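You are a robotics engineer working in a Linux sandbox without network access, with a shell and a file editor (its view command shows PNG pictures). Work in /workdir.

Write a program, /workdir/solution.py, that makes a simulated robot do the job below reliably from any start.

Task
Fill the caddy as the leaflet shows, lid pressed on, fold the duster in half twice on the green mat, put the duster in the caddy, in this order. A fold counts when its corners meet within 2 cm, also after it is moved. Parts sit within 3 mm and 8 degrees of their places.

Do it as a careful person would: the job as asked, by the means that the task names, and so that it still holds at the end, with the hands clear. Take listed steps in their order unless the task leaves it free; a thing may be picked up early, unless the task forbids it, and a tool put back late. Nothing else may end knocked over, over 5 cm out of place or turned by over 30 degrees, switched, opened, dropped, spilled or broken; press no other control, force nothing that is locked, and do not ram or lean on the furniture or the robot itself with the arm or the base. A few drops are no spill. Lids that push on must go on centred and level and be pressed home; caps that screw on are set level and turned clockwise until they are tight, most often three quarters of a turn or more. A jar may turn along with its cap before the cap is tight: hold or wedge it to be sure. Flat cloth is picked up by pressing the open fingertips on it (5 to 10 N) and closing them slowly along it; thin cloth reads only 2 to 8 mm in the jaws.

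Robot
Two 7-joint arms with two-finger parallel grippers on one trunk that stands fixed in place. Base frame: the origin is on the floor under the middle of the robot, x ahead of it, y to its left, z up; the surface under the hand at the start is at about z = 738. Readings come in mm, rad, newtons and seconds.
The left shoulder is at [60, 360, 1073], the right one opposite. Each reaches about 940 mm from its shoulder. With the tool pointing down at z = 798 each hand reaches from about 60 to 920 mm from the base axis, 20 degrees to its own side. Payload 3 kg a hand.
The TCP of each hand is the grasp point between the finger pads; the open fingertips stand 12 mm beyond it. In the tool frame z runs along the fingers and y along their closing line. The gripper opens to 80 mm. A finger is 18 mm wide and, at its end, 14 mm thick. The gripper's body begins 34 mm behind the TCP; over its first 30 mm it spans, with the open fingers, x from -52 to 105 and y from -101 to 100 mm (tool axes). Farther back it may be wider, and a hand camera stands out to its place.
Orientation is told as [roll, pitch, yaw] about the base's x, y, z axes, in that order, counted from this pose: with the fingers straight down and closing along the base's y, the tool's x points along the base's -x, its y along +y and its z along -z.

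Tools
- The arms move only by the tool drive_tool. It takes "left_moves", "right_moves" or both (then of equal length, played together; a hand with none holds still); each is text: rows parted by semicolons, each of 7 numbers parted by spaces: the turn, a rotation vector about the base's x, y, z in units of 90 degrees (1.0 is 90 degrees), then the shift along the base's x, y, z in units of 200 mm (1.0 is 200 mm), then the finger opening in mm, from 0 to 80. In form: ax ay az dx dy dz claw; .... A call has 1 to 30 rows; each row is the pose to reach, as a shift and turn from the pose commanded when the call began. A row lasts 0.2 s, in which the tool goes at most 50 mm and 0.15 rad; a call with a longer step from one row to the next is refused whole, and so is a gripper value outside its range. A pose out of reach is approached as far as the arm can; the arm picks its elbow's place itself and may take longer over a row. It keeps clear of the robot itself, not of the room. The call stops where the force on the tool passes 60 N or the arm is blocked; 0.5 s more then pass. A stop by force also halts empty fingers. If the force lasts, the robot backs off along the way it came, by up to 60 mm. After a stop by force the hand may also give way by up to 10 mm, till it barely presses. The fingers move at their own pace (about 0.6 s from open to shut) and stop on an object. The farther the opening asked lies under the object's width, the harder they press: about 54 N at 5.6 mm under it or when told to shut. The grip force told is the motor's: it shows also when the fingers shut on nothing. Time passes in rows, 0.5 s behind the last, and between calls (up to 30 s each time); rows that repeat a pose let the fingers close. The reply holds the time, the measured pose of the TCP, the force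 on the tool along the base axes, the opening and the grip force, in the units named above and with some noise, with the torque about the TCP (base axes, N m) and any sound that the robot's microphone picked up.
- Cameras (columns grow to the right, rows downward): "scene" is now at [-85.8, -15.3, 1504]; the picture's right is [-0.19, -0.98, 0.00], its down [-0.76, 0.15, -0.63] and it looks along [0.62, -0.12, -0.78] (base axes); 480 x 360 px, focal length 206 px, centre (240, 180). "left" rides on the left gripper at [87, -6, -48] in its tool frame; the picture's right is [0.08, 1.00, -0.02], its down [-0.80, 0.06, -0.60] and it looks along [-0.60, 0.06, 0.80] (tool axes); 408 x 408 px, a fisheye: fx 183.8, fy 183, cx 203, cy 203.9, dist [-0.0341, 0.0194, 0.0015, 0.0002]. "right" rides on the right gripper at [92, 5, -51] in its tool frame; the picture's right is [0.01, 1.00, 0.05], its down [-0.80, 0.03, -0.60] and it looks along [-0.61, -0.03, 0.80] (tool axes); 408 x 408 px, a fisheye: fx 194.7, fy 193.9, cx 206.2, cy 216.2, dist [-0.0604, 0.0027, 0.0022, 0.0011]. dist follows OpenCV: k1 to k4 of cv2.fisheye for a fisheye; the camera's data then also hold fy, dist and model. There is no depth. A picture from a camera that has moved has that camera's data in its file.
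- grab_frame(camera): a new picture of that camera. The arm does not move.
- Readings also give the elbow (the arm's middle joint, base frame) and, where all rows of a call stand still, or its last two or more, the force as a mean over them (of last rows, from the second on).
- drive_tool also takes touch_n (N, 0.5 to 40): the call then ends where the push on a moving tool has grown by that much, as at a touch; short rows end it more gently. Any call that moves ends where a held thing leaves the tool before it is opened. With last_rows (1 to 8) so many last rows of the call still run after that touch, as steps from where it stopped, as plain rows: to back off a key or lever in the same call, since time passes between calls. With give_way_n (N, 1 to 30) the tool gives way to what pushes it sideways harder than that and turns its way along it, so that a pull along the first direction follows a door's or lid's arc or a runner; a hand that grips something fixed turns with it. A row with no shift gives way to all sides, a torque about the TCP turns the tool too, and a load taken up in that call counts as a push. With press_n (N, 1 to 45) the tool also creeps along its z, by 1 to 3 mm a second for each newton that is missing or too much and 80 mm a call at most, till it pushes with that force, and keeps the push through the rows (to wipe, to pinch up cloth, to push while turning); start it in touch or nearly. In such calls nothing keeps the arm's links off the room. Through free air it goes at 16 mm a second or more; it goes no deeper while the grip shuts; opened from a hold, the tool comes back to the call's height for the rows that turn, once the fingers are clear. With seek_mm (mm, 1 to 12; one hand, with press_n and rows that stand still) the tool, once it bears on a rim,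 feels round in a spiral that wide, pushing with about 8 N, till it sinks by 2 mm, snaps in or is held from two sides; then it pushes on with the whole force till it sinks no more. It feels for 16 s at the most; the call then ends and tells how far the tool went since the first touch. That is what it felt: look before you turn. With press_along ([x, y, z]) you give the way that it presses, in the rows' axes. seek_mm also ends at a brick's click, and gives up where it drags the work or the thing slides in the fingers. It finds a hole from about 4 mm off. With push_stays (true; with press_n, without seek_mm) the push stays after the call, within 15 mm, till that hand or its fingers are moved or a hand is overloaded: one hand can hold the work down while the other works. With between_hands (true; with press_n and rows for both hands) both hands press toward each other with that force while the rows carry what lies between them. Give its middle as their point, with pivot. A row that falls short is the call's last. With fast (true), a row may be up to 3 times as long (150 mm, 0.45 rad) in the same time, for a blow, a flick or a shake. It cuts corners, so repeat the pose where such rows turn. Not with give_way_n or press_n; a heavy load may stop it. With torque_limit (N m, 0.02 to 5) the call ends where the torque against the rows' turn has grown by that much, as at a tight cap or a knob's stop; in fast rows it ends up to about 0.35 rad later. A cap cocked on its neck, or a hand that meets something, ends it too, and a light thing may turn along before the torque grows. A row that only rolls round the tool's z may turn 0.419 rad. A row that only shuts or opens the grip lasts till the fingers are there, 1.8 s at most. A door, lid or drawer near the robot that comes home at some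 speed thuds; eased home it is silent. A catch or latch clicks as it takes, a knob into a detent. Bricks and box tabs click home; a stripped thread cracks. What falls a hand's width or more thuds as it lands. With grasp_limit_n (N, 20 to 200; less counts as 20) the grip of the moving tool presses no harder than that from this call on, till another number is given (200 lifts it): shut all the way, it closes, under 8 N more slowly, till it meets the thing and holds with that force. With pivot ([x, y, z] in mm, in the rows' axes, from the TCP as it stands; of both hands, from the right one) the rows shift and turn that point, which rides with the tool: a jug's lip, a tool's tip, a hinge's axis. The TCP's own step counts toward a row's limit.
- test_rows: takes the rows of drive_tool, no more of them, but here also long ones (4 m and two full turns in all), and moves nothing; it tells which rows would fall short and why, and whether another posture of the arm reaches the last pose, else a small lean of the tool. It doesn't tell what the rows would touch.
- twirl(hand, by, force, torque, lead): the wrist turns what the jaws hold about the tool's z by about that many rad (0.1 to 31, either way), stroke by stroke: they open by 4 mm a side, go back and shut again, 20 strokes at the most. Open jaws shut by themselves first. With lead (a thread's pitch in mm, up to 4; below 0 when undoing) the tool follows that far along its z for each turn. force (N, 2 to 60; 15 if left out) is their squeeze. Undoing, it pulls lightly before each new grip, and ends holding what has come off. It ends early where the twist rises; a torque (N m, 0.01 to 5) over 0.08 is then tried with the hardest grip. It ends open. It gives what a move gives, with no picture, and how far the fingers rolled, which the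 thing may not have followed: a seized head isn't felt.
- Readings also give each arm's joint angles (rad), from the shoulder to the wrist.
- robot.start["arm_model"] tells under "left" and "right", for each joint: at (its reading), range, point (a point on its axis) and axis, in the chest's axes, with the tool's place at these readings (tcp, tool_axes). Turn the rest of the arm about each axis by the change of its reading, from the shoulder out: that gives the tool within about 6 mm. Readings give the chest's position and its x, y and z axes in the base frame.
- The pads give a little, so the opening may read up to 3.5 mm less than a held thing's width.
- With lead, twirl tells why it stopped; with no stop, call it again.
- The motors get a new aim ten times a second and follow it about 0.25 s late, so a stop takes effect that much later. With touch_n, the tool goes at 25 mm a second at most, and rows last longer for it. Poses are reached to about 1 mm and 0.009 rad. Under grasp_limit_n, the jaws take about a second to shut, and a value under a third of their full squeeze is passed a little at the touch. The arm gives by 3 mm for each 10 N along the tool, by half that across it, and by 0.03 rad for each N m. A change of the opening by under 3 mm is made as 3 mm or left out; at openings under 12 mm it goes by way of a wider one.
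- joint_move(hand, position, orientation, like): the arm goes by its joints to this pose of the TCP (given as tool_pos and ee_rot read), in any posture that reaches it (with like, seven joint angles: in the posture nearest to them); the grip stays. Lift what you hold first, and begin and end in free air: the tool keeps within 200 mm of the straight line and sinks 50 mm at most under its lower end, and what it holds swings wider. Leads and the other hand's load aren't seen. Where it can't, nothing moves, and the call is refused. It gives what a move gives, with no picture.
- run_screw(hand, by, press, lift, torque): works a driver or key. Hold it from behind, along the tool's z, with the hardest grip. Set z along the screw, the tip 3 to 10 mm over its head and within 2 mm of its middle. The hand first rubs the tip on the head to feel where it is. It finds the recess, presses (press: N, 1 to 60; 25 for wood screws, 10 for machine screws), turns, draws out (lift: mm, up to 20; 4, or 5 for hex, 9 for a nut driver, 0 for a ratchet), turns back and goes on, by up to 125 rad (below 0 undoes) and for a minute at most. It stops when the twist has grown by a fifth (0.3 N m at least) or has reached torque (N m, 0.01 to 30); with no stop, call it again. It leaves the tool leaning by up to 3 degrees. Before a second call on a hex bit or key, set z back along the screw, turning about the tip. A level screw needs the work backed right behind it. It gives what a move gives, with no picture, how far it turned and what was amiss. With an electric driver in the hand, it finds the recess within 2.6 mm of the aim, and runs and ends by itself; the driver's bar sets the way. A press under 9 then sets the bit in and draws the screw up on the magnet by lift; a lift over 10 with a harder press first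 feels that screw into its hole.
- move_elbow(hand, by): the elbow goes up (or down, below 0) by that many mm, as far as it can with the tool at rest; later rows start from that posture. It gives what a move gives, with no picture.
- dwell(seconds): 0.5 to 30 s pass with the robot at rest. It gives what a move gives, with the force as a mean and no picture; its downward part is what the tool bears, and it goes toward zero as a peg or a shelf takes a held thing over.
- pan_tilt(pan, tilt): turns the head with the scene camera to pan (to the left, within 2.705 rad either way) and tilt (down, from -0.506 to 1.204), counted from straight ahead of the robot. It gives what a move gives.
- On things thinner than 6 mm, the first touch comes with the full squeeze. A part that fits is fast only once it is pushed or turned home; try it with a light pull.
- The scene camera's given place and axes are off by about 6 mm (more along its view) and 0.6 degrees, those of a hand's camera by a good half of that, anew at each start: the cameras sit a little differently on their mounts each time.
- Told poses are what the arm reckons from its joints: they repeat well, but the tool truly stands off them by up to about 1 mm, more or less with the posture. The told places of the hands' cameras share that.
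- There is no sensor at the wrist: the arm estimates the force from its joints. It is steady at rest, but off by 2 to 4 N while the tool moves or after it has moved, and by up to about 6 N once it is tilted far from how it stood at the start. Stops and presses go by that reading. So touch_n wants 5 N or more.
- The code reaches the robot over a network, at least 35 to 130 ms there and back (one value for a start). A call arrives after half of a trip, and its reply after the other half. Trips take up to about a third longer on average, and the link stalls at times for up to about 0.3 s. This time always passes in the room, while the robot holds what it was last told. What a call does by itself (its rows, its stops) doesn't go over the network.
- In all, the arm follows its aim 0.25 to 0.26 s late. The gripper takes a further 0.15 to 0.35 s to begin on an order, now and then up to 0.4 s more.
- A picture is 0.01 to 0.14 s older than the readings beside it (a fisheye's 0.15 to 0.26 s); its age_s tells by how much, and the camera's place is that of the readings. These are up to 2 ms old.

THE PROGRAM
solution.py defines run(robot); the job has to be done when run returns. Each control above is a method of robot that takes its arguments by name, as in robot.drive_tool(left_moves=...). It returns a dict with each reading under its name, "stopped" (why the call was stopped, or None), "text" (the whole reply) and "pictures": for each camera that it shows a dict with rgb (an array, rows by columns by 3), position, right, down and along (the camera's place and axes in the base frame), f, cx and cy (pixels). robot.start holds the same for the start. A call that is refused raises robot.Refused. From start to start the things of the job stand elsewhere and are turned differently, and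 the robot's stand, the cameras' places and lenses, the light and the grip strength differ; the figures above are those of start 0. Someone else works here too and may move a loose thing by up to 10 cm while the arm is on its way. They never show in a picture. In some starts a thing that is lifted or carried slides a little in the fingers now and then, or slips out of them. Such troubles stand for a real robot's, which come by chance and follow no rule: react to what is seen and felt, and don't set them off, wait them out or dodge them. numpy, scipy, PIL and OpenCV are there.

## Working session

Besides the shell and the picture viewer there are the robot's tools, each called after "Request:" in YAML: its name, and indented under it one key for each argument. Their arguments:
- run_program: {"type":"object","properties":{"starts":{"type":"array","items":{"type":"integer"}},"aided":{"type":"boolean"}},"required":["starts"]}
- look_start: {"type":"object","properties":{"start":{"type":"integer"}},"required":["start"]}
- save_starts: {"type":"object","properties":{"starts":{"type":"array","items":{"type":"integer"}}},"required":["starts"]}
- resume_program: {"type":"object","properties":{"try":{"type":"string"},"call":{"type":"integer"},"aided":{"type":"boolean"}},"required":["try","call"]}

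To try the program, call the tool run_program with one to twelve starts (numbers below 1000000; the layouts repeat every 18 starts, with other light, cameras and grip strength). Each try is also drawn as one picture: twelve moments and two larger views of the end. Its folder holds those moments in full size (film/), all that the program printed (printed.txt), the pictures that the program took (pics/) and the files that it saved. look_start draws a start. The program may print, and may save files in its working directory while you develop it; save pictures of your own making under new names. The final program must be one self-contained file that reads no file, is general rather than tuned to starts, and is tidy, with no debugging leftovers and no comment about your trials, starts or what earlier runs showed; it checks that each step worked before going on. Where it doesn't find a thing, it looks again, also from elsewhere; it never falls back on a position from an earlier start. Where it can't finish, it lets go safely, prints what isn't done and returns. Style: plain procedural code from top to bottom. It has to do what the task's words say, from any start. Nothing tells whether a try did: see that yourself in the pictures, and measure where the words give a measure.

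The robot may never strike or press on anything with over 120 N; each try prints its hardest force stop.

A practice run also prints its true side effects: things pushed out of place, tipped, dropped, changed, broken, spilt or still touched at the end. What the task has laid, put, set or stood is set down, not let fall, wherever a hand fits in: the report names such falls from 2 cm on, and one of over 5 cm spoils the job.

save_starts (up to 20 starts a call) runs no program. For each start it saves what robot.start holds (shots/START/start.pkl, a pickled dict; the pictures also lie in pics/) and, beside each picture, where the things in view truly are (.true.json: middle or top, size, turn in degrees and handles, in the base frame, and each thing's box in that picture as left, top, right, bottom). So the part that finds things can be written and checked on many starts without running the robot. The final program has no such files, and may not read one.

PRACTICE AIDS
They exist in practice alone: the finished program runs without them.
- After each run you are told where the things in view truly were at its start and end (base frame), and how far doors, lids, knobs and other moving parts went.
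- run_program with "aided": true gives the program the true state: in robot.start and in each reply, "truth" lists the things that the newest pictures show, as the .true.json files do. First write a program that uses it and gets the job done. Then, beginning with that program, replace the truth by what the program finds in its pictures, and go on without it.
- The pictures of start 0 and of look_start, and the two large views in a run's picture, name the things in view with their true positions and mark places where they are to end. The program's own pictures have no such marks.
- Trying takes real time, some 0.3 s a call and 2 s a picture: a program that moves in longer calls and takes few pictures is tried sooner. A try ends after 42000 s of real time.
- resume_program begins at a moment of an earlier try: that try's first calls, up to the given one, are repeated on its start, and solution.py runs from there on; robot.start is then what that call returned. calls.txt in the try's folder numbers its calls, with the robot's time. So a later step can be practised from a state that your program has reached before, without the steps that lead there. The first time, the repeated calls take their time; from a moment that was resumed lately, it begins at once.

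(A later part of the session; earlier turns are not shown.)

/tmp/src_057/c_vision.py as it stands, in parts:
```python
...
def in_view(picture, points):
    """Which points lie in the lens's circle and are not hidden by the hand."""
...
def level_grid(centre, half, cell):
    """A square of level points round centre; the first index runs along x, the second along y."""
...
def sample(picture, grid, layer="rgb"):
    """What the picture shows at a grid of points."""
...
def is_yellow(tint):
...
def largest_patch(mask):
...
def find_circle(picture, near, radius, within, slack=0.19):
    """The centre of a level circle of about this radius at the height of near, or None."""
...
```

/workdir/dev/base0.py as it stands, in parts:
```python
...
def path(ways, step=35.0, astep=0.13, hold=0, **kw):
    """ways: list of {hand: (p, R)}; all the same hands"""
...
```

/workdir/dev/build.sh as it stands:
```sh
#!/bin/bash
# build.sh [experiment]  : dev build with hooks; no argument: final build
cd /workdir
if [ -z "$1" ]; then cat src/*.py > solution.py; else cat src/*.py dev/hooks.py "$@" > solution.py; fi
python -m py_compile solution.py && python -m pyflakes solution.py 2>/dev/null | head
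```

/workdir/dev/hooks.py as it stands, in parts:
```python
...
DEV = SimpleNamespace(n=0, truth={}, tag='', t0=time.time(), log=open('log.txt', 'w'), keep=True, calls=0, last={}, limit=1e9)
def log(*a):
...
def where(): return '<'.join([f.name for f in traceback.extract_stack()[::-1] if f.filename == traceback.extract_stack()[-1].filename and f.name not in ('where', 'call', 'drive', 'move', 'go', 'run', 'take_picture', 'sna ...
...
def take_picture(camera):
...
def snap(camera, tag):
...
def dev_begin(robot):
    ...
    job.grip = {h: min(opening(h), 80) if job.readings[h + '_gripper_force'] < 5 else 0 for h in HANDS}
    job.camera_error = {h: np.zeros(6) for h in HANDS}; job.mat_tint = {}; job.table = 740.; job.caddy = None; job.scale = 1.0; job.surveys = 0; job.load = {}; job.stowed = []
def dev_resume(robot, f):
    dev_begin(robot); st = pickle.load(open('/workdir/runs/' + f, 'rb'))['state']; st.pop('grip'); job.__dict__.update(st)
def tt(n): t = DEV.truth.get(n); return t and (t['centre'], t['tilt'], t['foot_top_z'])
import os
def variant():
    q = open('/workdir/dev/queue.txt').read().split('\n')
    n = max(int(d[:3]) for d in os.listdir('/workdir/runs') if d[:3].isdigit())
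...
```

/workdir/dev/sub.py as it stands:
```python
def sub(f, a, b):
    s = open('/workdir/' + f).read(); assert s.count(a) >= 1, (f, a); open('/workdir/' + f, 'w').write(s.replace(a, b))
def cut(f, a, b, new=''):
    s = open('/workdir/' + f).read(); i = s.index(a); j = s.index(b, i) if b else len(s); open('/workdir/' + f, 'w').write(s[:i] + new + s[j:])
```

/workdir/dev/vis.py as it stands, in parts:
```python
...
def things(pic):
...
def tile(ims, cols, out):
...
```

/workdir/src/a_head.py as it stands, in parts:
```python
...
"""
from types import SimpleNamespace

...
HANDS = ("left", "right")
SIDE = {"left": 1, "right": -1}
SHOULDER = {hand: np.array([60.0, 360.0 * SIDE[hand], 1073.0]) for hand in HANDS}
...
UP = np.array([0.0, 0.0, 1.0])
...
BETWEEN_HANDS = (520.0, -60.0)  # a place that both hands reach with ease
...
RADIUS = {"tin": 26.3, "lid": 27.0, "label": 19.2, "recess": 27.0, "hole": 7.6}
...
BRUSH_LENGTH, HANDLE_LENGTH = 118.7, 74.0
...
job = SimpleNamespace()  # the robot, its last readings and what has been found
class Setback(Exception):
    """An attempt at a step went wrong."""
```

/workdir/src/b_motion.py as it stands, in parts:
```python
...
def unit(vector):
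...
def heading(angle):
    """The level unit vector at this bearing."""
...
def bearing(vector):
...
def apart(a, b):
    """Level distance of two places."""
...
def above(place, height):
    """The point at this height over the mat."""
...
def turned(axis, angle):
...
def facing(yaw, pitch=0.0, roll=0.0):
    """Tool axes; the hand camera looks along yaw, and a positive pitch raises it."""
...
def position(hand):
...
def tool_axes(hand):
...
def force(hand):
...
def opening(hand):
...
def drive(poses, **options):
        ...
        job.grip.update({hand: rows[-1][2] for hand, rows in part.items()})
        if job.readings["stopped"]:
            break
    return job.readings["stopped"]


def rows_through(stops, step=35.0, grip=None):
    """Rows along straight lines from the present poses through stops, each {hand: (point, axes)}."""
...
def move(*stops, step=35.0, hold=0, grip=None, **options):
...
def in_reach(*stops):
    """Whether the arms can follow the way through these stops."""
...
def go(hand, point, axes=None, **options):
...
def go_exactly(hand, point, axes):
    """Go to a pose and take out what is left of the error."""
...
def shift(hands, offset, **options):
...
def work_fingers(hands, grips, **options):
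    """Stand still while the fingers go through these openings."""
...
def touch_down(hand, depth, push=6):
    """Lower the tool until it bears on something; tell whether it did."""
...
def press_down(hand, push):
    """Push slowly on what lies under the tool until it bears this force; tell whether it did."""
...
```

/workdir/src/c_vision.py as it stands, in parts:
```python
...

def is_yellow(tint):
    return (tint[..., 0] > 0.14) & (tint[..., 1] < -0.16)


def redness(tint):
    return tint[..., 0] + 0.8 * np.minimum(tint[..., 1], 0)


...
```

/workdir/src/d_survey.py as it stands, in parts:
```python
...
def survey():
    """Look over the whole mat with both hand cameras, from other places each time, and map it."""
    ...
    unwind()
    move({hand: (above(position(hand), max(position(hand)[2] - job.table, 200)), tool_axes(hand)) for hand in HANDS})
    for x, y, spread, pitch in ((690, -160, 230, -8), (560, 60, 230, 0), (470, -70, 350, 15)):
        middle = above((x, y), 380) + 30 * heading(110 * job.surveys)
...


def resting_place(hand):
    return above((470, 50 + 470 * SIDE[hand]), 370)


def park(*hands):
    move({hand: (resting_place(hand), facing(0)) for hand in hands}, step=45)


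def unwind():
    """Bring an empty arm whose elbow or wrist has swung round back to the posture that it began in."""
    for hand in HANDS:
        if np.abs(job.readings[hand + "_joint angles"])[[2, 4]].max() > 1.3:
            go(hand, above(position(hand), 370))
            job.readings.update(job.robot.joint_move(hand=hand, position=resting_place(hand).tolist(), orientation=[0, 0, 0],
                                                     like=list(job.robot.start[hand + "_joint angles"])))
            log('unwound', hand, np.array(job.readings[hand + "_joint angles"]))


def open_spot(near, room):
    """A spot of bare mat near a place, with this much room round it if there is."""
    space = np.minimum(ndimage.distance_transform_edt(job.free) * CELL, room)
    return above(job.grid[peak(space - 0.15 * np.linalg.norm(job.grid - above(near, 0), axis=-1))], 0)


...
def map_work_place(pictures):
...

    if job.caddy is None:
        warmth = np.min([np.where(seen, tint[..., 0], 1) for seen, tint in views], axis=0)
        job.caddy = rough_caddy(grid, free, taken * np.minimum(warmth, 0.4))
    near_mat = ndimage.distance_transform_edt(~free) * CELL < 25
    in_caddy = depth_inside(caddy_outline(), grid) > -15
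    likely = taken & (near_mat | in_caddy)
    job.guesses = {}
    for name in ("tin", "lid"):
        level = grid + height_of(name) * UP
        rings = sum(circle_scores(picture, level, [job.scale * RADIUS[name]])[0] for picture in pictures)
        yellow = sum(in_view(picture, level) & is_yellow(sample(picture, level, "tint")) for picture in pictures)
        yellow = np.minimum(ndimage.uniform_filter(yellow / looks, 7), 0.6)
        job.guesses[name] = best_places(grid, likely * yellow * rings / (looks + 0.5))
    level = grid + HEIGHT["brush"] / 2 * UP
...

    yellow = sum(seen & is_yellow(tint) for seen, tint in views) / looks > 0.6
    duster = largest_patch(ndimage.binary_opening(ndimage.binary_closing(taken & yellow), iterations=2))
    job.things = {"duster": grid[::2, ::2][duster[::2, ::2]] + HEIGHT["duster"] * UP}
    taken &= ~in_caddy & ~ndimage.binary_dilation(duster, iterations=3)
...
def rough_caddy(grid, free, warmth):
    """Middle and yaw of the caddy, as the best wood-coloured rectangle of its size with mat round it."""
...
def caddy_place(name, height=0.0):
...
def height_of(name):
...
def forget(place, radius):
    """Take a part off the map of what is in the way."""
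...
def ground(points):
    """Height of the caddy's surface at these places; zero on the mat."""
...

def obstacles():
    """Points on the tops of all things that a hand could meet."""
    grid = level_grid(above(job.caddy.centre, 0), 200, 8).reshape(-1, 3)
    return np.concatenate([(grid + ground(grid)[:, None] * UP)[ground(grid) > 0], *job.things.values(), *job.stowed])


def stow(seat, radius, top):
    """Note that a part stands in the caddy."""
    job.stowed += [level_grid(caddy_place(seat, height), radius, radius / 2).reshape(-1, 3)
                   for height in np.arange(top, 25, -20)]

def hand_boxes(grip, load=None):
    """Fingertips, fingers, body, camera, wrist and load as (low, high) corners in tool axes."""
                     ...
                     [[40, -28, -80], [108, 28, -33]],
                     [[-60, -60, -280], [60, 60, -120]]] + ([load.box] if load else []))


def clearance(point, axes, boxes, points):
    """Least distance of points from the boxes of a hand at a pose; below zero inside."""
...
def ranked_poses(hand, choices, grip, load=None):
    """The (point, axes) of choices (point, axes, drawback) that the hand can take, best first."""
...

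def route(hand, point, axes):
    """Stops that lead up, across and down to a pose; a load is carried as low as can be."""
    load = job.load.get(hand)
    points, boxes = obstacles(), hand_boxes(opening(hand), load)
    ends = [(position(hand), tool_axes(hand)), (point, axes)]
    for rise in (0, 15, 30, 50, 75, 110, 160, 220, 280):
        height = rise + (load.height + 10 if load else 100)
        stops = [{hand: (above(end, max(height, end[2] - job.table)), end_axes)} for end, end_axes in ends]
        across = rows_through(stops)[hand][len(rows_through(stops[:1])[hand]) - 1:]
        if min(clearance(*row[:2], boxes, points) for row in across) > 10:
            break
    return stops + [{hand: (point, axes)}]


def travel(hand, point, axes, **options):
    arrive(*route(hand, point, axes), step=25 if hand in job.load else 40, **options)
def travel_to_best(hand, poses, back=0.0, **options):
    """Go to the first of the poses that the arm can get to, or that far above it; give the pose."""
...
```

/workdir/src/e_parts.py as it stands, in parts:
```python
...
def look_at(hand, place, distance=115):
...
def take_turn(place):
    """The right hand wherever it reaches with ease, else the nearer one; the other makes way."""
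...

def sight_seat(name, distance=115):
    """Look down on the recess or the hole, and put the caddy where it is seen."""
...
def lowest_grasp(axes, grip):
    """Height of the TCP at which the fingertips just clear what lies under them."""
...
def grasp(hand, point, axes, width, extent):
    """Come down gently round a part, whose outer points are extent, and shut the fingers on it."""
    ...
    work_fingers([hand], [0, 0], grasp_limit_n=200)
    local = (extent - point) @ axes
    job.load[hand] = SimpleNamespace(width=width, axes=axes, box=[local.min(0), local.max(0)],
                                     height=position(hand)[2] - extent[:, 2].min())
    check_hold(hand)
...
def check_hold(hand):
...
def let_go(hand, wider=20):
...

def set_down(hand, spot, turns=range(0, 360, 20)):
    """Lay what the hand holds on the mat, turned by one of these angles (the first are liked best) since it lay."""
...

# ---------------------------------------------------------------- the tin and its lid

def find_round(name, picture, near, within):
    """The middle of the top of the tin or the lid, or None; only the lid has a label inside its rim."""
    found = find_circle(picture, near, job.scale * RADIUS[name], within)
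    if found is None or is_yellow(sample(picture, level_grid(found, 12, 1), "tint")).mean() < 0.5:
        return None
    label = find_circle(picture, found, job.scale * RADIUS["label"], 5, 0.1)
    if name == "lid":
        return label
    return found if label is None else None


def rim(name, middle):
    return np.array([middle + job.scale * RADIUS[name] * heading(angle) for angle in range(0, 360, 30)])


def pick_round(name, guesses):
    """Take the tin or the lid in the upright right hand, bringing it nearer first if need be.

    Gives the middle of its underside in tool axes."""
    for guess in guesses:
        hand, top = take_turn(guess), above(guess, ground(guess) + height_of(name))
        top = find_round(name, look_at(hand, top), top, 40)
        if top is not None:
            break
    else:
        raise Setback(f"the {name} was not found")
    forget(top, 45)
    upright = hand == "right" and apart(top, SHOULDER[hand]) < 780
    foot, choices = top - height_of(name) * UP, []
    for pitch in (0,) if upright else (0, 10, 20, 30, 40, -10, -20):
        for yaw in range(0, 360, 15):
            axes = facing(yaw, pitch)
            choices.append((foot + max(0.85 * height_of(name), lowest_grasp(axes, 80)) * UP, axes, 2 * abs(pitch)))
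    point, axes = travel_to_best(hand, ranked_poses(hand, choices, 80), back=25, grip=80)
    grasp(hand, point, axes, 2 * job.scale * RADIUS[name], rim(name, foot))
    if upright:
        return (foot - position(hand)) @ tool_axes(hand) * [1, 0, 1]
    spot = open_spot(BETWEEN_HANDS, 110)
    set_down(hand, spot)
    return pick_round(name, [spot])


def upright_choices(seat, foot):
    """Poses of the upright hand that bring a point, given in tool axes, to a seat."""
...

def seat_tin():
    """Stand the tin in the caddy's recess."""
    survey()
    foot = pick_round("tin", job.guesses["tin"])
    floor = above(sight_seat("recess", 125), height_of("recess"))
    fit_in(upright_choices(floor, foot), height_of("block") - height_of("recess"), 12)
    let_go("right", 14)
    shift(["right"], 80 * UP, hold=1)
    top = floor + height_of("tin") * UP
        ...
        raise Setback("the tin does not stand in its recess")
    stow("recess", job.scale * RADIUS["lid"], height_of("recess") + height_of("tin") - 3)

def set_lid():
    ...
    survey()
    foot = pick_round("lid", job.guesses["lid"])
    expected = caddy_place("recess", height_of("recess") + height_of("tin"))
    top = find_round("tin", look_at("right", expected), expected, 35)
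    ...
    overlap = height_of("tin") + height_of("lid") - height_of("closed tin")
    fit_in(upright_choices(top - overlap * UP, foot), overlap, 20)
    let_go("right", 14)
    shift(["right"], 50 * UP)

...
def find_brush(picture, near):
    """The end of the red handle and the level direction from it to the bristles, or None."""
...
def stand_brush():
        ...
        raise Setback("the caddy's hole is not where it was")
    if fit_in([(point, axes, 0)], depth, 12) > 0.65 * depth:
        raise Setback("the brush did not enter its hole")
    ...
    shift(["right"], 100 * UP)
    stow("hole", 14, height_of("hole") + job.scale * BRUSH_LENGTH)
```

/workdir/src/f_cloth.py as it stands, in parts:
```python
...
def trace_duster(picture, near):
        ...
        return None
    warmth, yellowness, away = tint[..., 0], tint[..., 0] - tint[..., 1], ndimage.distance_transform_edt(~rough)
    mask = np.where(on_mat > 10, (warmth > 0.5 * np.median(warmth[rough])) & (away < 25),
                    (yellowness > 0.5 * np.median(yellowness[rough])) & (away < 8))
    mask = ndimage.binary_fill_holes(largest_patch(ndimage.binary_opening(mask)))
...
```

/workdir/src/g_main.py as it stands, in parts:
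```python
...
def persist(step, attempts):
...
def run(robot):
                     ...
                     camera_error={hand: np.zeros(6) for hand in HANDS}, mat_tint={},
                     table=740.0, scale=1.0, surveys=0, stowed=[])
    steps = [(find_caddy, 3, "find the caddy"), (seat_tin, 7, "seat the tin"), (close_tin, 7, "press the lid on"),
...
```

View /tmp/a.png

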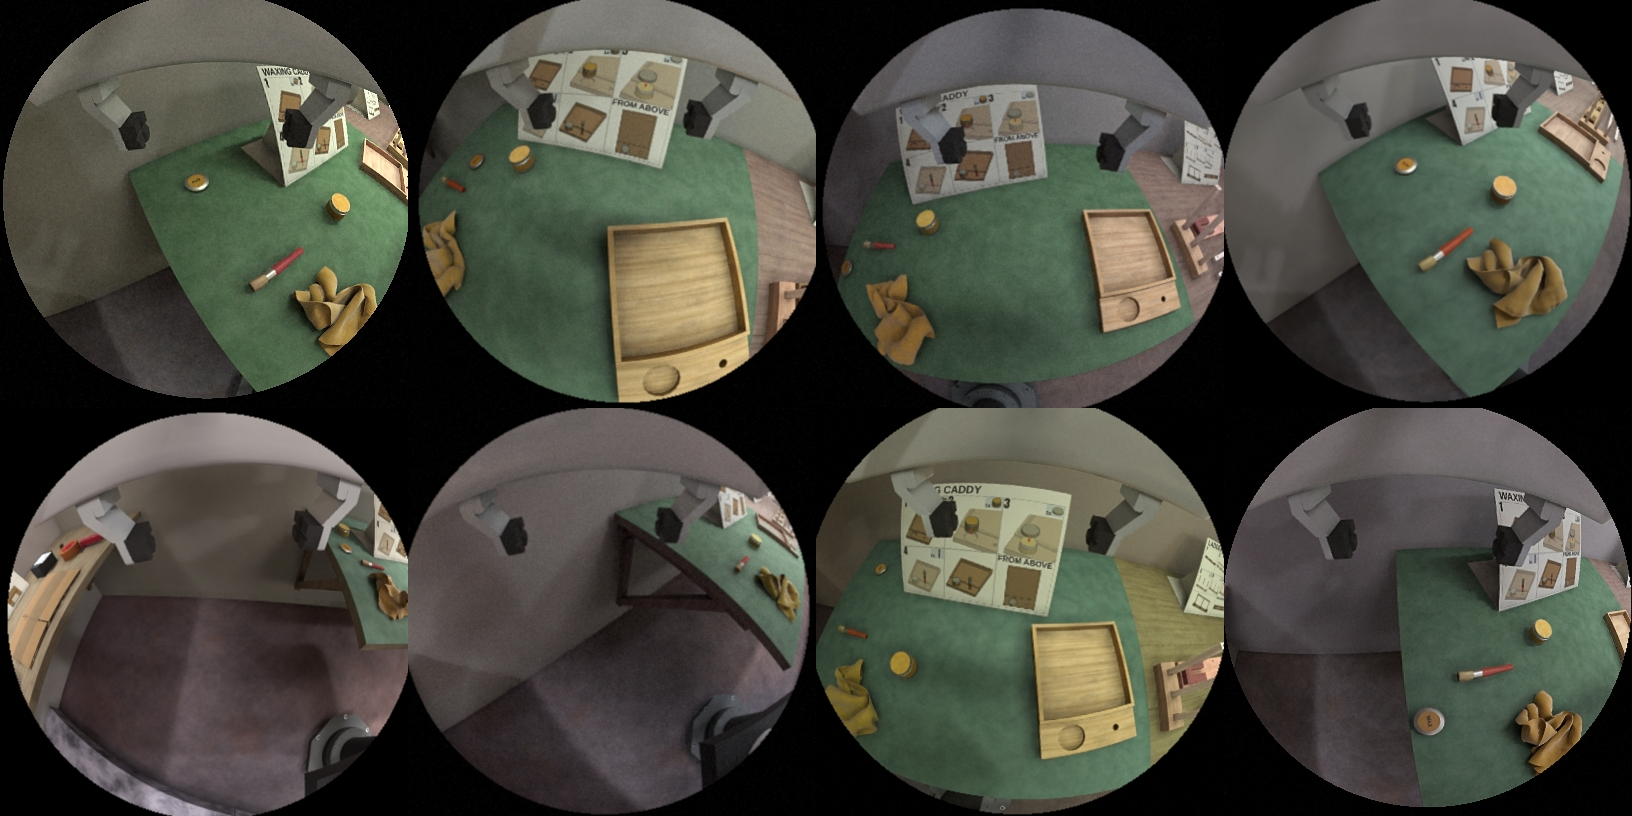

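```bash
cd /workdir && cp -r src dev/src_070 && cat > /tmp/e.py <<'E'
import sys; sys.path.insert(0,'/workdir/dev')
from sub import *
# colours
cut('src/c_vision.py','def is_yellow','def redness','''def is_warm(tint):
    return (tint[..., 0] > 0.14) & (tint[..., 0] - tint[..., 1] > 0.35)


def yellowness(tint):
    return -tint[..., 1] * (tint[..., 0] > 0.14)


''')
sub('src/d_survey.py','''        yellow = sum(in_view(picture, level) & is_yellow(sample(picture, level, "tint")) for picture in pictures)
        yellow = np.minimum(ndimage.uniform_filter(yellow / looks, 7), 0.6)
''','''        yellow = sum(in_view(picture, level) * yellowness(sample(picture, level, "tint")).clip(0, 0.3) for picture in pictures)
        yellow = np.minimum(ndimage.uniform_filter(yellow / looks, 7), 0.18)
''')
sub('src/d_survey.py','''    yellow = sum(seen & is_yellow(tint) for seen, tint in views) / looks > 0.6
    duster = largest_patch(ndimage.binary_opening(ndimage.binary_closing(taken & yellow), iterations=2))
''','''    warm = sum(seen & is_warm(tint) for seen, tint in views) / looks > 0.6
    duster = largest_patch(ndimage.binary_opening(ndimage.binary_closing(taken & warm & ~in_caddy), iterations=2))
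''')
sub('src/d_survey.py','''    if job.caddy is None:
        warmth = np.min([np.where(seen, tint[..., 0], 1) for seen, tint in views], axis=0)
        job.caddy = rough_caddy(grid, free, taken * np.minimum(warmth, 0.4))
''','''    warmth = np.min([np.where(seen, tint[..., 0], 1) for seen, tint in views], axis=0)
    caddy = rough_caddy(grid, free, taken * np.minimum(warmth, 0.4))
    if job.caddy is None:
        job.caddy = caddy
    elif apart(caddy.centre, job.caddy.centre) > 35:
        log('CADDY MOVED', caddy.centre - job.caddy.centre)
        job.caddy.centre = caddy.centre
''')
cut('src/d_survey.py','def obstacles','def hand_boxes','''def obstacles():
    """Points on the tops of all things that a hand could meet."""
    grid = level_grid(above(job.caddy.centre, 0), 200, 8).reshape(-1, 3)
    stowed = [level_grid(caddy_place(seat, height), radius, radius / 2).reshape(-1, 3)
              for seat, (radius, top) in job.stowed.items() for height in np.arange(top, 25, -20)]
    return np.concatenate([(grid + ground(grid)[:, None] * UP)[ground(grid) > 0], *job.things.values(), *stowed])


''')
sub('src/g_main.py','stowed=[]','stowed={}')
sub('src/e_parts.py','stow("recess", job.scale * RADIUS["lid"], height_of("recess") + height_of("tin") - 3)','job.stowed["recess"] = (job.scale * RADIUS["lid"], height_of("recess") + height_of("tin") - 3)')
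sub('src/e_parts.py','stow("hole", 14, height_of("hole") + job.scale * BRUSH_LENGTH)','job.stowed["hole"] = (14, height_of("hole") + job.scale * BRUSH_LENGTH)')
sub('dev/hooks.py','job.stowed = []','job.stowed = {}')
sub('dev/hooks.py',"st.pop('grip'); job.__dict__.update(st)","""st.pop('grip'); job.__dict__.update(st)
    if isinstance(job.stowed, list): job.stowed = {'recess': (28, 49), 'hole': (14, 2 + job.scale * BRUSH_LENGTH)}""")
# route
sub('src/d_survey.py','+ ([load.box] if load else []))','+ ([[load.points.min(0), load.points.max(0)]] if load else []))')
cut('src/d_survey.py','def route','def travel(','''def route(hand, point, axes):
    """Stops that lead up, across and down to a pose; a load is carried as low as can be."""
    load = job.load.get(hand)
    points, boxes, heights = obstacles(), hand_boxes(opening(hand), load), []
    way = [(position(hand), tool_axes(hand))] + [row[:2] for row in rows_through([{hand: (point, axes)}], 24 if load else 38)[hand]]
    for place, place_axes in way:
        height = 10 - (load.points @ place_axes[2]).min() if load else max(place[2] - job.table, 100)
        while height < 380 and clearance(above(place, height), place_axes, boxes, points) < 10:
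            height += 8
        heights.append(height)
    heights = ndimage.maximum_filter1d(heights, 3 if load else 5)
    return [{hand: (above(place, height), place_axes)} for (place, place_axes), height in zip(way, heights)] + [{hand: (point, axes)}]


''')
cut('src/d_survey.py','def unwind','def open_spot','''def unwind():
    """Bring an empty arm whose elbow or wrist has swung round back to its plain posture."""
    for hand in HANDS:
        for x, y in ((600, 300), (520, 400), (660, 420)):
            if np.abs(job.readings[hand + "_joint angles"])[[2, 4]].max() > 1.3:
                lift_hands(370)
                park(*HANDS)
                with suppress(job.robot.Refused):
                    job.readings.update(job.robot.joint_move(hand=hand, position=above((x, y * SIDE[hand]), 370).tolist(),
                                                             orientation=[0, 0, 0], like=[0, 0, 0, 2.1, 0, 1, 0]))
                log('unwound', hand, np.array(job.readings[hand + "_joint angles"]))


''')
sub('src/d_survey.py','''def resting_place(hand):
    return above((470, 50 + 470 * SIDE[hand]), 370)


def park(*hands):
    move({hand: (resting_place(hand), facing(0)) for hand in hands}, step=45)
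''','''def lift_hands(height):
    move({hand: (above(position(hand), max(position(hand)[2] - job.table, height)), tool_axes(hand)) for hand in HANDS})


def park(*hands):
    move({hand: (above((470, 50 + 470 * SIDE[hand]), 370), facing(0)) for hand in hands}, step=45)
''')
sub('src/d_survey.py','''    move({hand: (above(position(hand), max(position(hand)[2] - job.table, 200)), tool_axes(hand)) for hand in HANDS})
    for x''','''    lift_hands(200)
    for x''')
sub('src/a_head.py','from types import','from contextlib import suppress\nfrom types import')
sub('src/b_motion.py','''        if job.readings["stopped"]:
            break''','''        if job.readings["stopped"] or any(apart(position(hand), rows[-1][0]) > 8 for hand, rows in part.items()):
            break''')
sub('src/e_parts.py','''    local = (extent - point) @ axes
    job.load[hand] = SimpleNamespace(width=width, axes=axes, box=[local.min(0), local.max(0)],
''','''    job.load[hand] = SimpleNamespace(width=width, axes=axes, points=(extent - point) @ axes,
''')
# cloth mask
sub('src/f_cloth.py','is_yellow(tint)','is_warm(tint)')
sub('src/f_cloth.py','warmth, yellowness, away','warmth, hue, away')
sub('src/f_cloth.py','(yellowness > 0.5 * np.median(yellowness[rough]))','(hue > 0.5 * np.median(hue[rough]))')
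E
python /tmp/e.py; cat dev/maps.py; grep -n "is_yellow" src/*.py
```

```text
exec(open('/workdir/dev/lib.py').read())
ims=[]
for d in sys.argv[1:]:
    reset(); fs=sorted(glob.glob(d+'/snap*survey.pkl'))[:4]; T=alltruth([load(f) for f in fs])
    pics=[retake(f) for f in fs]; job.table=T['green mat_top']['top'][2]; job.caddy=None; job.dbg=[]; map_work_place(pics)
    print(d[14:], [round(apart(job.guesses[k][0],T[n]['centre'])) for k,n in (('tin','wax tin'),('lid','tin lid'),('brush','wax brush'))], job.dbg, round(apart(caddy_place('tray'),T['caddy_top']['top'])), job.caddy.yaw-90-T['caddy_top']['yaw'])
    ims.append(draw_map(pics))
vis.tile(ims,min(4,(len(ims)+1)//2),'tmp/a.png')
src/e_parts.py:157:    if found is None or is_yellow(sample(picture, level_grid(found, 12, 1), "tint")).mean() < 0.5:
```

```bash
cd /workdir && cat > /tmp/e.py <<'E'
import sys; sys.path.insert(0,'/workdir/dev')
from sub import *
f='src/e_parts.py'
sub(f,'''def sight_seat(''','''def close_looks(guesses, height, distance):
    """Look down on one guess after the other; give the hand, its picture and the point at that height each time."""
    for guess in guesses:
        hand, near = take_turn(guess), above(guess, ground(guess) + height)
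        try:
            picture = look_at(hand, near, distance)
        except Setback:
            continue
        yield hand, picture, near


def sight_seat(''')
cut(f,'def set_down','# ---------------------------------------------------------------- the tin and','''def set_down(hand, spot, turns=range(0, 360, 20), pitch=0):
    """Lay what the hand holds on the mat, tipped by pitch and turned by one of the angles (the first are liked best)."""
    load = job.load[hand]
    axes = turned(load.axes[:, 1], pitch) @ load.axes
    point = above(spot, -(load.points @ axes[2]).min())
    travel_to_best(hand, ranked_poses(hand, [(point, turned(UP, turn) @ axes, 3 * rank) for rank, turn in enumerate(turns)], 80), back=8)
    check_hold(hand)
    touch_down(hand, 10)
    let_go(hand)
    shift([hand], 110 * UP)


def fit_in(point, axes, depth, push, hops=()):
    """Lower the held part into its seat, which it enters by that depth, and push it in; give what is left to go.

    If it lands on the rim, it is tried that many hops aside, or without any it feels its way in."""
    for hop in (0, *hops):
        go_exactly("right", point + hop + (depth + 12) * UP, axes)
        check_hold("right")
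        touch_down("right", depth + 20)
        log('touched', position("right") - point, force("right"))
        if position("right")[2] < point[2] + 0.6 * depth:
            break
        if not hops:
            work_fingers(["right"], [0] * 3, press_n=12, press_along=[0, 0, -1], seek_mm=5)
            log('sought', position("right") - point)
    press_down("right", push)
    log('pressed', position("right") - point, force("right"), opening("right"))
    return position("right")[2] - point[2]


''')
cut(f,'def find_round','def upright_choices','''def find_round(name, picture, near, within):
    """The middle of the top of the tin or the lid, or None; the lid shows a label inside its rim, the tin its wax."""
    found = find_circle(picture, near, job.scale * RADIUS[name], within)
    if found is None:
        return None
    label = find_circle(picture, found, job.scale * RADIUS["label"], 5, 0.1)
    if name == "lid":
        return label
    return found if label is None and shows_wax(picture, found) else None


def shows_wax(picture, point):
    return np.median(yellowness(sample(picture, level_grid(point, 8, 1), "tint"))) > 0.17


def find_lying_tin(picture, near):
    """The middle and the axis of the tin if it lies on its side, told by its yellow band; else None."""
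    grid, radius = level_grid(near, 60, 1), job.scale * RADIUS["tin"]
    yellow = yellowness(sample(picture, grid, "tint")) * in_view(picture, grid)
    band = grid[largest_patch(ndimage.binary_opening(yellow > max(0.5 * np.percentile(yellow, 99), 0.2), iterations=2))]
    if len(band) < radius ** 2:
        return None
    across, along, _ = np.linalg.svd(band - band.mean(0), full_matrices=False)[2]
    log('band', len(band), np.ptp(band @ across), np.ptp(band @ along))
    if abs(np.ptp(band @ across) - 2 * radius) > 12 or abs(np.ptp(band @ along) - 0.9 * radius) > 8:
        return None
    return above(band.mean(0), ground(band.mean(0)) + radius), along


def rim(name, middle, axis=UP):
    """Points round the rim of the tin or the lid."""
    spoke = job.scale * RADIUS[name] * unit(np.cross(axis, [1, 1, 1]))
    return np.array([middle + turned(axis, angle) @ spoke for angle in range(0, 360, 20)])


def right_tin(hand, middle, along):
    """Stand the lying tin up on the open mat; if its open end can't be got at, lay it handy there."""
    forget(middle, 55)
    spot, width, half = open_spot(BETWEEN_HANDS, 130), 2 * job.scale * RADIUS["tin"], height_of("tin") / 2
    extent = np.concatenate([rim("tin", middle + end * half * along, along) for end in (-1, 1)])
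    for turn in (0, 180):
        axes = facing(bearing(along) + turn, -8)
        if hand == "right" and ranked_poses(hand, [(middle, axes, 0)], 80) and in_reach(*route(hand, middle, axes)):
            travel(hand, middle + 20 * UP, axes, grip=80, hold=1)
            if shows_wax(take_picture(hand), middle + (half - 4) * axes[:, 0]):
                grasp(hand, middle, axes, width, extent)
                return set_down(hand, spot, pitch=62)
    choices = [(middle, facing(bearing(along) + turn, pitch), pitch) for turn in (0, 90, 180, 270) for pitch in (0, 20, 35)]
    point, axes = travel_to_best(hand, ranked_poses(hand, choices, 70), back=40, grip=70)
    grasp(hand, point, axes, 2 * half if abs(axes[:, 1] @ along) > 0.5 else width, extent)
    set_down(hand, spot, bearing(spot - SHOULDER["right"]) - bearing(along) + np.array([135, -45, 110, -70, 160, -20]))


def pick_round(name, guesses):
    """Take the tin or the lid in the upright right hand, bringing it nearer first if need be.

    Gives the middle of its underside in tool axes."""
    for hand, picture, near in close_looks(guesses, height_of(name), 115):
        top = find_round(name, picture, near, 40)
        if top is not None:
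            break
        lying = find_lying_tin(picture, near) if name == "tin" else None
        if lying:
            right_tin(hand, *lying)
            raise Setback("the tin had fallen on its side")
    else:
        raise Setback(f"the {name} was not found")
    forget(top, 45)
    upright = hand == "right" and apart(top, SHOULDER[hand]) < 780
    foot, choices = top - height_of(name) * UP, []
    for pitch in (0,) if upright else (0, 10, 20, 30, 40, -10, -20):
        for yaw in range(0, 360, 15):
            axes = facing(yaw, pitch)
            choices.append((foot + max(0.85 * height_of(name), lowest_grasp(axes, 80)) * UP, axes, 2 * abs(pitch)))
    point, axes = travel_to_best(hand, ranked_poses(hand, choices, 80), back=25, grip=80)
    grasp(hand, point, axes, 2 * job.scale * RADIUS[name], rim(name, foot))
    if upright:
        return (foot - position(hand)) @ tool_axes(hand) * [1, 0, 1]
    spot = open_spot(BETWEEN_HANDS, 110)
    set_down(hand, spot)
    return pick_round(name, [spot])


''')
sub(f,'''def seat_tin():
    """Stand the tin in the caddy's recess."""
    survey()
    foot = pick_round("tin", job.guesses["tin"])
    floor = above(sight_seat("recess", 125), height_of("recess"))
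    fit_in(upright_choices(floor, foot), height_of("block") - height_of("recess"), 12)
    let_go("right", 14)
''','''def put_round(name, seat, depth, push):
    """Fetch the tin or the lid and fit its underside to a seat, which it enters by that depth."""
    poses = ranked_poses("right", upright_choices(seat, pick_round(name, job.guesses[name])), 70)
    fit_in(*travel_to_best("right", poses, back=depth + 16), depth, push)
    let_go("right", 14)


def seat_tin():
    """Stand the tin in the caddy's recess."""
    survey()
    floor = above(sight_seat("recess", 125), height_of("recess"))
    put_round("tin", floor, height_of("block") - height_of("recess"), 12)
''')
sub(f,'''    foot = pick_round("lid", job.guesses["lid"])
''','')
sub(f,'''    fit_in(upright_choices(top - overlap * UP, foot), overlap, 20)
    let_go("right", 14)
''','''    put_round("lid", top - overlap * UP, overlap, 20)
''')
sub(f,'''    for guess in guesses:
        hand, near = take_turn(guess), above(guess, ground(guess) + width / 2)
        found = find_brush(look_at(hand, near, 135), near)
''','''    for hand, picture, near in close_looks(guesses, width / 2, 135):
        found = find_brush(picture, near)
''')
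sub(f,'''    if fit_in([(point, axes, 0)], depth, 12) > 0.65 * depth:''','''    hops = [size * heading(bearing(axes[:, 2]) + turn) for size in (3, 6) for turn in (0, 180, 60, 120, 240, 300)]
    if fit_in(point, axes, depth, 12, hops[:8]) > 0.65 * depth:''')
E
python /tmp/e.py; sed -n '/^def seat_tin/,/^def lid_on/p' src/e_parts.py
```

```text
def seat_tin():
    """Stand the tin in the caddy's recess."""
    survey()
    floor = above(sight_seat("recess", 125), height_of("recess"))
    put_round("tin", floor, height_of("block") - height_of("recess"), 12)
    shift(["right"], 80 * UP, hold=1)
    top = floor + height_of("tin") * UP
    aslant = find_round("tin", take_picture("right"), top, 20)
    straight = find_round("tin", look_at("right", top), top, 20)
    log('tin seen', aslant is not None and aslant - top, straight is not None and straight - top)
    if aslant is None or straight is None or apart(straight, top) > 9 or apart(aslant, straight) > 3:
        raise Setback("the tin does not stand in its recess")
    job.stowed["recess"] = (job.scale * RADIUS["lid"], height_of("recess") + height_of("tin") - 3)


def set_lid():
    """Set the lid on the tin."""
    survey()
    expected = caddy_place("recess", height_of("recess") + height_of("tin"))
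    top = find_round("tin", look_at("right", expected), expected, 35)
    if top is None:
        raise Setback("the tin is not where it was put")
    job.caddy.centre = job.caddy.centre + top - expected
    overlap = height_of("tin") + height_of("lid") - height_of("closed tin")
    put_round("lid", top - overlap * UP, overlap, 20)
    shift(["right"], 50 * UP)


def lid_on_tin():
```

```bash
cd /workdir && cat > /tmp/e.py <<'E'
import sys; sys.path.insert(0,'/workdir/dev')
from sub import *
f='src/e_parts.py'
sub(f,'''    if found is None:
        return None
    label''','''    if found is None or is_warm(sample(picture, level_grid(found, 12, 1), "tint")).mean() < 0.5:
        return None
    label''')
sub(f,''' points=(extent - point) @ axes,
                                     height=position(hand)[2] - extent[:, 2].min())''',''' points=(extent - position(hand)) @ axes)''')
E
python /tmp/e.py
cat > dev/x_parts.py <<'E'
def run(robot):
    import glob
    s = os.getcwd().split('start')[-1]
    try:
        dev_resume(robot, sorted(glob.glob(f'/workdir/runs/0[56][27]_start{s}/snap*.pkl'))[-1][14:]); DEV.limit = job.readings['time_s'] + 300
        job.stowed = {}; job.load = {}
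        persist(seat_tin, 5)
    except Exception as e:
        log('CRASH', traceback.format_exc()[-600:])
    snap('right', 'end')
E
ls runs/062_start25/snap* runs/057_start16/snap* | tail -4; sed -n '66,73p' runs/057_start16/calls.txt;  dev/build.sh dev/x_parts.py
```

```text
66 85.3 s drive_tool
67 86.3 s drive_tool
68 87.0 s drive_tool
69 88.4 s drive_tool
70 89.7 s drive_tool
71 90.5 s drive_tool
72 93.8 s drive_tool
73 93.8 s grab_framels: cannot access 'runs/062_start25/snap*': No such file or directory
ls: cannot access 'runs/057_start16/snap*': No such file or directory
```

```bash
cd /workdir && cat > dev/x_parts.py <<'E'
def run(robot):
    try:
        dev_begin(robot); DEV.limit = job.readings['time_s'] + 400
        persist(find_caddy, 2); persist(seat_tin, 5)
    except Exception as e:
        log('CRASH', traceback.format_exc()[-600:])
    snap('right', 'end')
E
dev/build.sh dev/x_parts.py && echo ok
```

```text
ok
```

Request:
resume_program:
  try: "062_start25"
  call: 69
  aided: true

```text
start 25: the program ran to its end; ended at 397 s after 236 calls; force stops 1, the hardest at 60 N; side effects: none; picture: runs/074_start25/film.png
truly, at the start (base frame, mm): wax tin middle [528.0, 79.0, 754.0], turned 141.0 degrees; wax brush middle [574.0, 293.0, 744.0], turned 172.0 degrees; tin lid middle [811.0, 321.0, 740.0], turned 24.0 degrees; duster middle [414.0, 208.0, 752.0], its own corners [[457.0, 262.0, 736.0], [508.0, 205.0, 748.0], [330.0, 180.0, 736.0], [374.0, 290.0, 736.0]], 22% lying open; green mat top [635.0, -18.0, 735.0], turned -89.0 degrees; caddy top [571.0, -303.0, 741.0], turned -83.0 degrees; caddy middle [536.0, -307.0, 749.0], turned -83.0 degrees; waxing caddy leaflet middle [806.0, -32.0, 860.0],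 turned -94.0 degrees
truly, at the end (base frame, mm): wax tin middle [508.0, -254.0, 767.0], turned -174.0 degrees; wax brush middle [574.0, 293.0, 744.0], turned 172.0 degrees; tin lid middle [811.0, 321.0, 740.0], turned 24.0 degrees; duster middle [414.0, 208.0, 752.0], its own corners [[457.0, 262.0, 736.0], [508.0, 205.0, 748.0], [330.0, 180.0, 736.0], [374.0, 290.0, 736.0]], 22% lying open; green mat top [635.0, -18.0, 735.0], turned -89.0 degrees; caddy top [572.0, -292.0, 741.0], turned -83.0 degrees; caddy middle [537.0, -297.0, 749.0], turned -83.0 degrees; ladder rung middle [490.0, -554.0, 838.0], turned -89.0 degrees; ladder rung middle [548.0, -553.0, 838.0], turned -89.0 degrees; ladder rung middle [432.0, -555.0, 838.0], turned -89.0 degrees; rung stand middle [490.0, -554.0, 749.0], turned 1.0 degrees; waxing caddy leaflet middle [806.0, -32.0, 860.0], turned -94.0 degrees
```

Request:
resume_program:
  try: "057_start16"
  call: 70
  aided: true

```text
start 16: the program ran to its end; ended at 331 s after 178 calls; force stops 0; side effects: none; picture: runs/075_start16/film.png
truly, at the start (base frame, mm): wax tin middle [648.0, -63.0, 757.0], turned 142.0 degrees; wax brush middle [678.0, 169.0, 746.0], turned 164.0 degrees; tin lid middle [698.0, 20.0, 742.0], turned 146.0 degrees; duster middle [543.0, 117.0, 754.0], its own corners [[642.0, 167.0, 738.0], [638.0, 95.0, 751.0], [471.0, 103.0, 737.0], [520.0, 213.0, 737.0]], 24% lying open; green mat top [698.0, -147.0, 736.0], turned -97.0 degrees; caddy top [574.0, -455.0, 742.0], turned -106.0 degrees; caddy middle [538.0, -444.0, 752.0], turned -106.0 degrees; waxing caddy leaflet middle [910.0, -160.0, 861.0], turned -97.0 degrees
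truly, at the end (base frame, mm): wax tin middle [450.0, -366.0, 769.0], turned 30.0 degrees; wax brush middle [678.0, 169.0, 746.0], turned 164.0 degrees; tin lid middle [698.0, 20.0, 742.0], turned 146.0 degrees; duster middle [543.0, 117.0, 754.0], its own corners [[642.0, 167.0, 738.0], [638.0, 95.0, 751.0], [471.0, 103.0, 737.0], [520.0, 213.0, 737.0]], 24% lying open; green mat top [698.0, -147.0, 736.0], turned -97.0 degrees; caddy top [581.0, -456.0, 742.0], turned -107.0 degrees; caddy middle [545.0, -445.0, 752.0], turned -107.0 degrees; ladder rung middle [495.0, -675.0, 835.0], turned -85.0 degrees; ladder rung middle [439.0, -681.0, 835.0], turned -85.0 degrees; rung stand middle [439.0, -681.0, 750.0], turned 5.0 degrees; ladder rung middle [383.0, -686.0, 835.0], turned -85.0 degrees; waxing caddy leaflet middle [910.0, -160.0, 861.0], turned -97.0 degrees
```

```bash
cd /workdir && cut -c1-170 runs/071*/log.txt runs/072*/log.txt
```

```text
cut: 'runs/071*/log.txt': No such file or directory
cut: 'runs/072*/log.txt': No such file or directory
```

```bash
cd /workdir && cut -c1-170 runs/074*/log.txt runs/075*/log.txt
```

```text
[45 140] SETBACK find_caddy a place is out of the right hand's reach
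[52 151] unwound right [0.2,-0.,-0.,2.,-0.,1.2,0.1]
[90 206] calib 12 [-0.,1.5,-2.1] [0.1,-0.1,-0.1] 0.35
[114 233] band 3976 96.21 77.01
[118 239] band 869 47.98 19.54
[121 244] SETBACK seat_tin the fingers met something on their way down
[142 276] unwound right [0.1,-0.,0.,2.,0.,1.2,0.1]
[146 280] band 877 47.88 19.72
[149 285] SETBACK seat_tin the fingers met something on their way down
[171 312] band 882 47.80 19.64
[175 318] SETBACK seat_tin the fingers met something on their way down
[176 318] STOP work_fingers<let_go<empty_hands stopped in row 2 (right hand): the force on the tool passed its limit at 60 N (the readings are from after the
[197 345] band 909 47.92 19.59
[201 351] SETBACK seat_tin the fingers met something on their way down
[223 380] band 4024 96.19 76.92
[227 385] band 905 48.08 19.66
[231 392] SETBACK seat_tin the fingers met something on their way down
[235 397] CRASH nd
    poses = ranked_poses("right", upright_choices(seat, pick_round(name, job.guesses[name])), 70)
                                                        ~~~~~~~~~~^^^^^^^^^^^^^^^^^^^^^^^^^
  File "solution.py", line 805, in pick_round
    right_tin(hand, *lying)
    ~~~~~~~~~^^^^^^^^^^^^^^
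  File "solution.py", line 787, in right_tin
    grasp(hand, middle, axes, width, extent)
    ~~~~~^^^^^^^^^^^^^^^^^^^^^^^^^^^^^^^^^^^
  File "solution.py", line 689, in grasp
    raise Setback("the fingers met something on their way down")
<run_path>.Setback: the fingers met something on their way down

[39 142] calib 10 [-4.5,-1.4,-0.7] [-0.1,-0.1,-0.] 2.95
[63 170] band 1067 51.10 22.13
[75 188] SETBACK seat_tin the tin had fallen on its side
[102 222] band 4592 97.95 61.44
[106 226] band 5837 139.93 104.67
[106 226] SETBACK seat_tin the tin was not found
[128 256] band 994 51.24 21.62
[138 273] SETBACK seat_tin the tin had fallen on its side
[169 313] touched [-0.1,0.2,20.3] [0.8,0.,1.1]
[170 313] STOP work_fingers<fit_in<put_round stopped in row 3 (right hand): it sank and bears again, or is held from two sides; the commanded pose is now t
[170 325] sought [1.3,4.5,10.8]
[171 326] pressed [2.2,4.2,9.9] [0.2,0.4,0.9] 53.20
[177 331] tin seen [8.5,2.1,0.] [8.1,2.5,-0.]
```

```bash
cd /workdir && ls runs/074_start25/snap* runs/075_start16/snap* | cut -d/ -f2- | grep -E "right_tin|close" | tr '\n' ' '; ls runs/074_start25/pics | grep png | tr '\n' ' ' | cut -c500-1000; echo; ls runs/075_start16/pics | grep png | tr '\n' ' '| cut -c300-1000; sed -n '60,78p' runs/075_start16/calls.txt | tr '\n' ';'
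```

```text
074_start25/snap_037_right_close_looks.pkl 074_start25/snap_038_right_close_looks.pkl 074_start25/snap_046_right_close_looks.pkl 074_start25/snap_054_right_close_looks.pkl 074_start25/snap_055_right_right_tin.pkl 074_start25/snap_063_right_close_looks.pkl 074_start25/snap_064_right_right_tin.pkl 074_start25/snap_072_right_close_looks.pkl 074_start25/snap_073_right_close_looks.pkl 074_start25/snap_074_right_right_tin.pkl 075_start16/snap_024_right_close_looks.pkl 075_start16/snap_025_right_right_tin.pkl 075_start16/snap_033_right_close_looks.pkl 075_start16/snap_034_right_close_looks.pkl 075_start16/snap_035_right_close_looks.pkl 075_start16/snap_043_right_close_looks.pkl 075_start16/snap_044_right_right_tin.pkl 075_start16/snap_052_right_close_looks.pkl right.png 216_right.png 227_left.png 228_right.png 231_left.png 232_right.png 234_left.png 235_right.png 239_right.png 247_right.png 258_left.png 259_right.png 261_left.png 262_right.png 264_left.png 265_right.png 270_right.png 274_right.png 277_right.png 286_left.png 287_right.png 289_left.png 290_right.png 292_left.png 293_right.png 298_right.png 302_right.png 305_right.png 314_left.png 315_right.png 317_left.png 318_right.png 320_left.png 321_right.png 326_right.png 330_right.png 334_right.png

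ng 151_right.png 155_right.png 159_right.png 177_left.png 178_right.png 180_left.png 181_right.png 183_left.png 184_right.png 189_right.png 193_right.png 199_right.png 203_right.png 211_left.png 212_right.png 214_left.png 215_right.png 217_left.png 218_right.png 223_right.png 227_right.png 231_right.png 247_left.png 248_right.png 250_left.png 251_right.png 253_left.png 254_right.png 259_right.png 263_right.png 278_right.png 281_right.png 282_right.png 
60 74.7 s grab_frame;61 75.1 s test_rows;62 77.4 s drive_tool;63 79.2 s drive_tool;64 81.0 s drive_tool;65 81.1 s test_rows;66 85.3 s drive_tool;67 86.3 s drive_tool;68 87.0 s drive_tool;69 88.4 s drive_tool;70 89.7 s drive_tool;71 90.5 s drive_tool;72 93.6 s drive_tool;73 93.6 s grab_frame;74 93.7 s grab_frame;75 95.8 s drive_tool;76 95.9 s grab_frame;77 96.0 s grab_frame;78 98.1 s drive_tool;
```

```bash
cd /workdir && cat > dev/snaps.py <<'E'
import sys,glob,cv2,pickle,os
sys.path.insert(0,'/workdir/dev'); import vis
ims=[]
for a in sys.argv[3:]:
    r,ns=a.split(':')
    for n in ns.split(','):
        pat=f'snap_{int(n):03d}_*' if n.isdigit() else f'snap_*{n}*'
        for f in sorted(glob.glob(f'/workdir/runs/{r}*/{pat}.pkl')):
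            p=pickle.load(open(f,'rb')); s=float(sys.argv[2])
            im=cv2.resize(p['rgb'][::-1,::-1,::-1],None,fx=s,fy=s,interpolation=cv2.INTER_AREA if s<1 else cv2.INTER_CUBIC); cv2.putText(im,f.split('start')[1].replace('/snap_',':')[:-4].replace('_right','').replace('_left',''),(3,15),0,0.45,(0,0,255),1); ims.append(im)
            if os.environ.get('T'):
                tr=p['truth']; tr=tr['things'] if isinstance(tr,dict) else tr
                print(f[14:], [(t['centre'],t.get('yaw'),t.get('tilt')) for t in tr if t['name']==os.environ['T']], p['tools']['right'][0])
vis.tile(ims,int(sys.argv[1]),'/tmp/a.png')
E
T='wax tin' python dev/snaps.py 4 1 074:38,55,64 075:24,25,43,44,52
```

```text
074_start25/snap_038_right_close_looks.pkl [([506.0, -261.0, 767.0], -173.0, 92)] [ 586.5 -280.8  830.1]
074_start25/snap_055_right_right_tin.pkl [([508.0, -254.0, 767.0], -174.0, 92)] [ 508.5 -255.6  787.4]
074_start25/snap_064_right_right_tin.pkl [([508.0, -254.0, 767.0], -174.0, 92)] [ 507.9 -254.4  786.9]
075_start16/snap_024_right_close_looks.pkl [([554.0, -257.0, 764.0], 166.0, 92)] [ 628.3 -262.9  828.6]
075_start16/snap_025_right_right_tin.pkl [([554.0, -257.0, 764.0], 166.0, 92)] [ 556.  -255.2  785.5]
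075_start16/snap_043_right_close_looks.pkl [([525.0, -97.0, 764.0], 77.0, 92)] [604.7 -97.7 828.5]
075_start16/snap_044_right_right_tin.pkl [([525.0, -97.0, 764.0], 77.0, 92)] [525.5 -97.  785. ]
075_start16/snap_052_right_close_looks.pkl [([678.0, -137.0, 757.0], 32.0, 0)] [ 754.3 -157.2  829. ]
```

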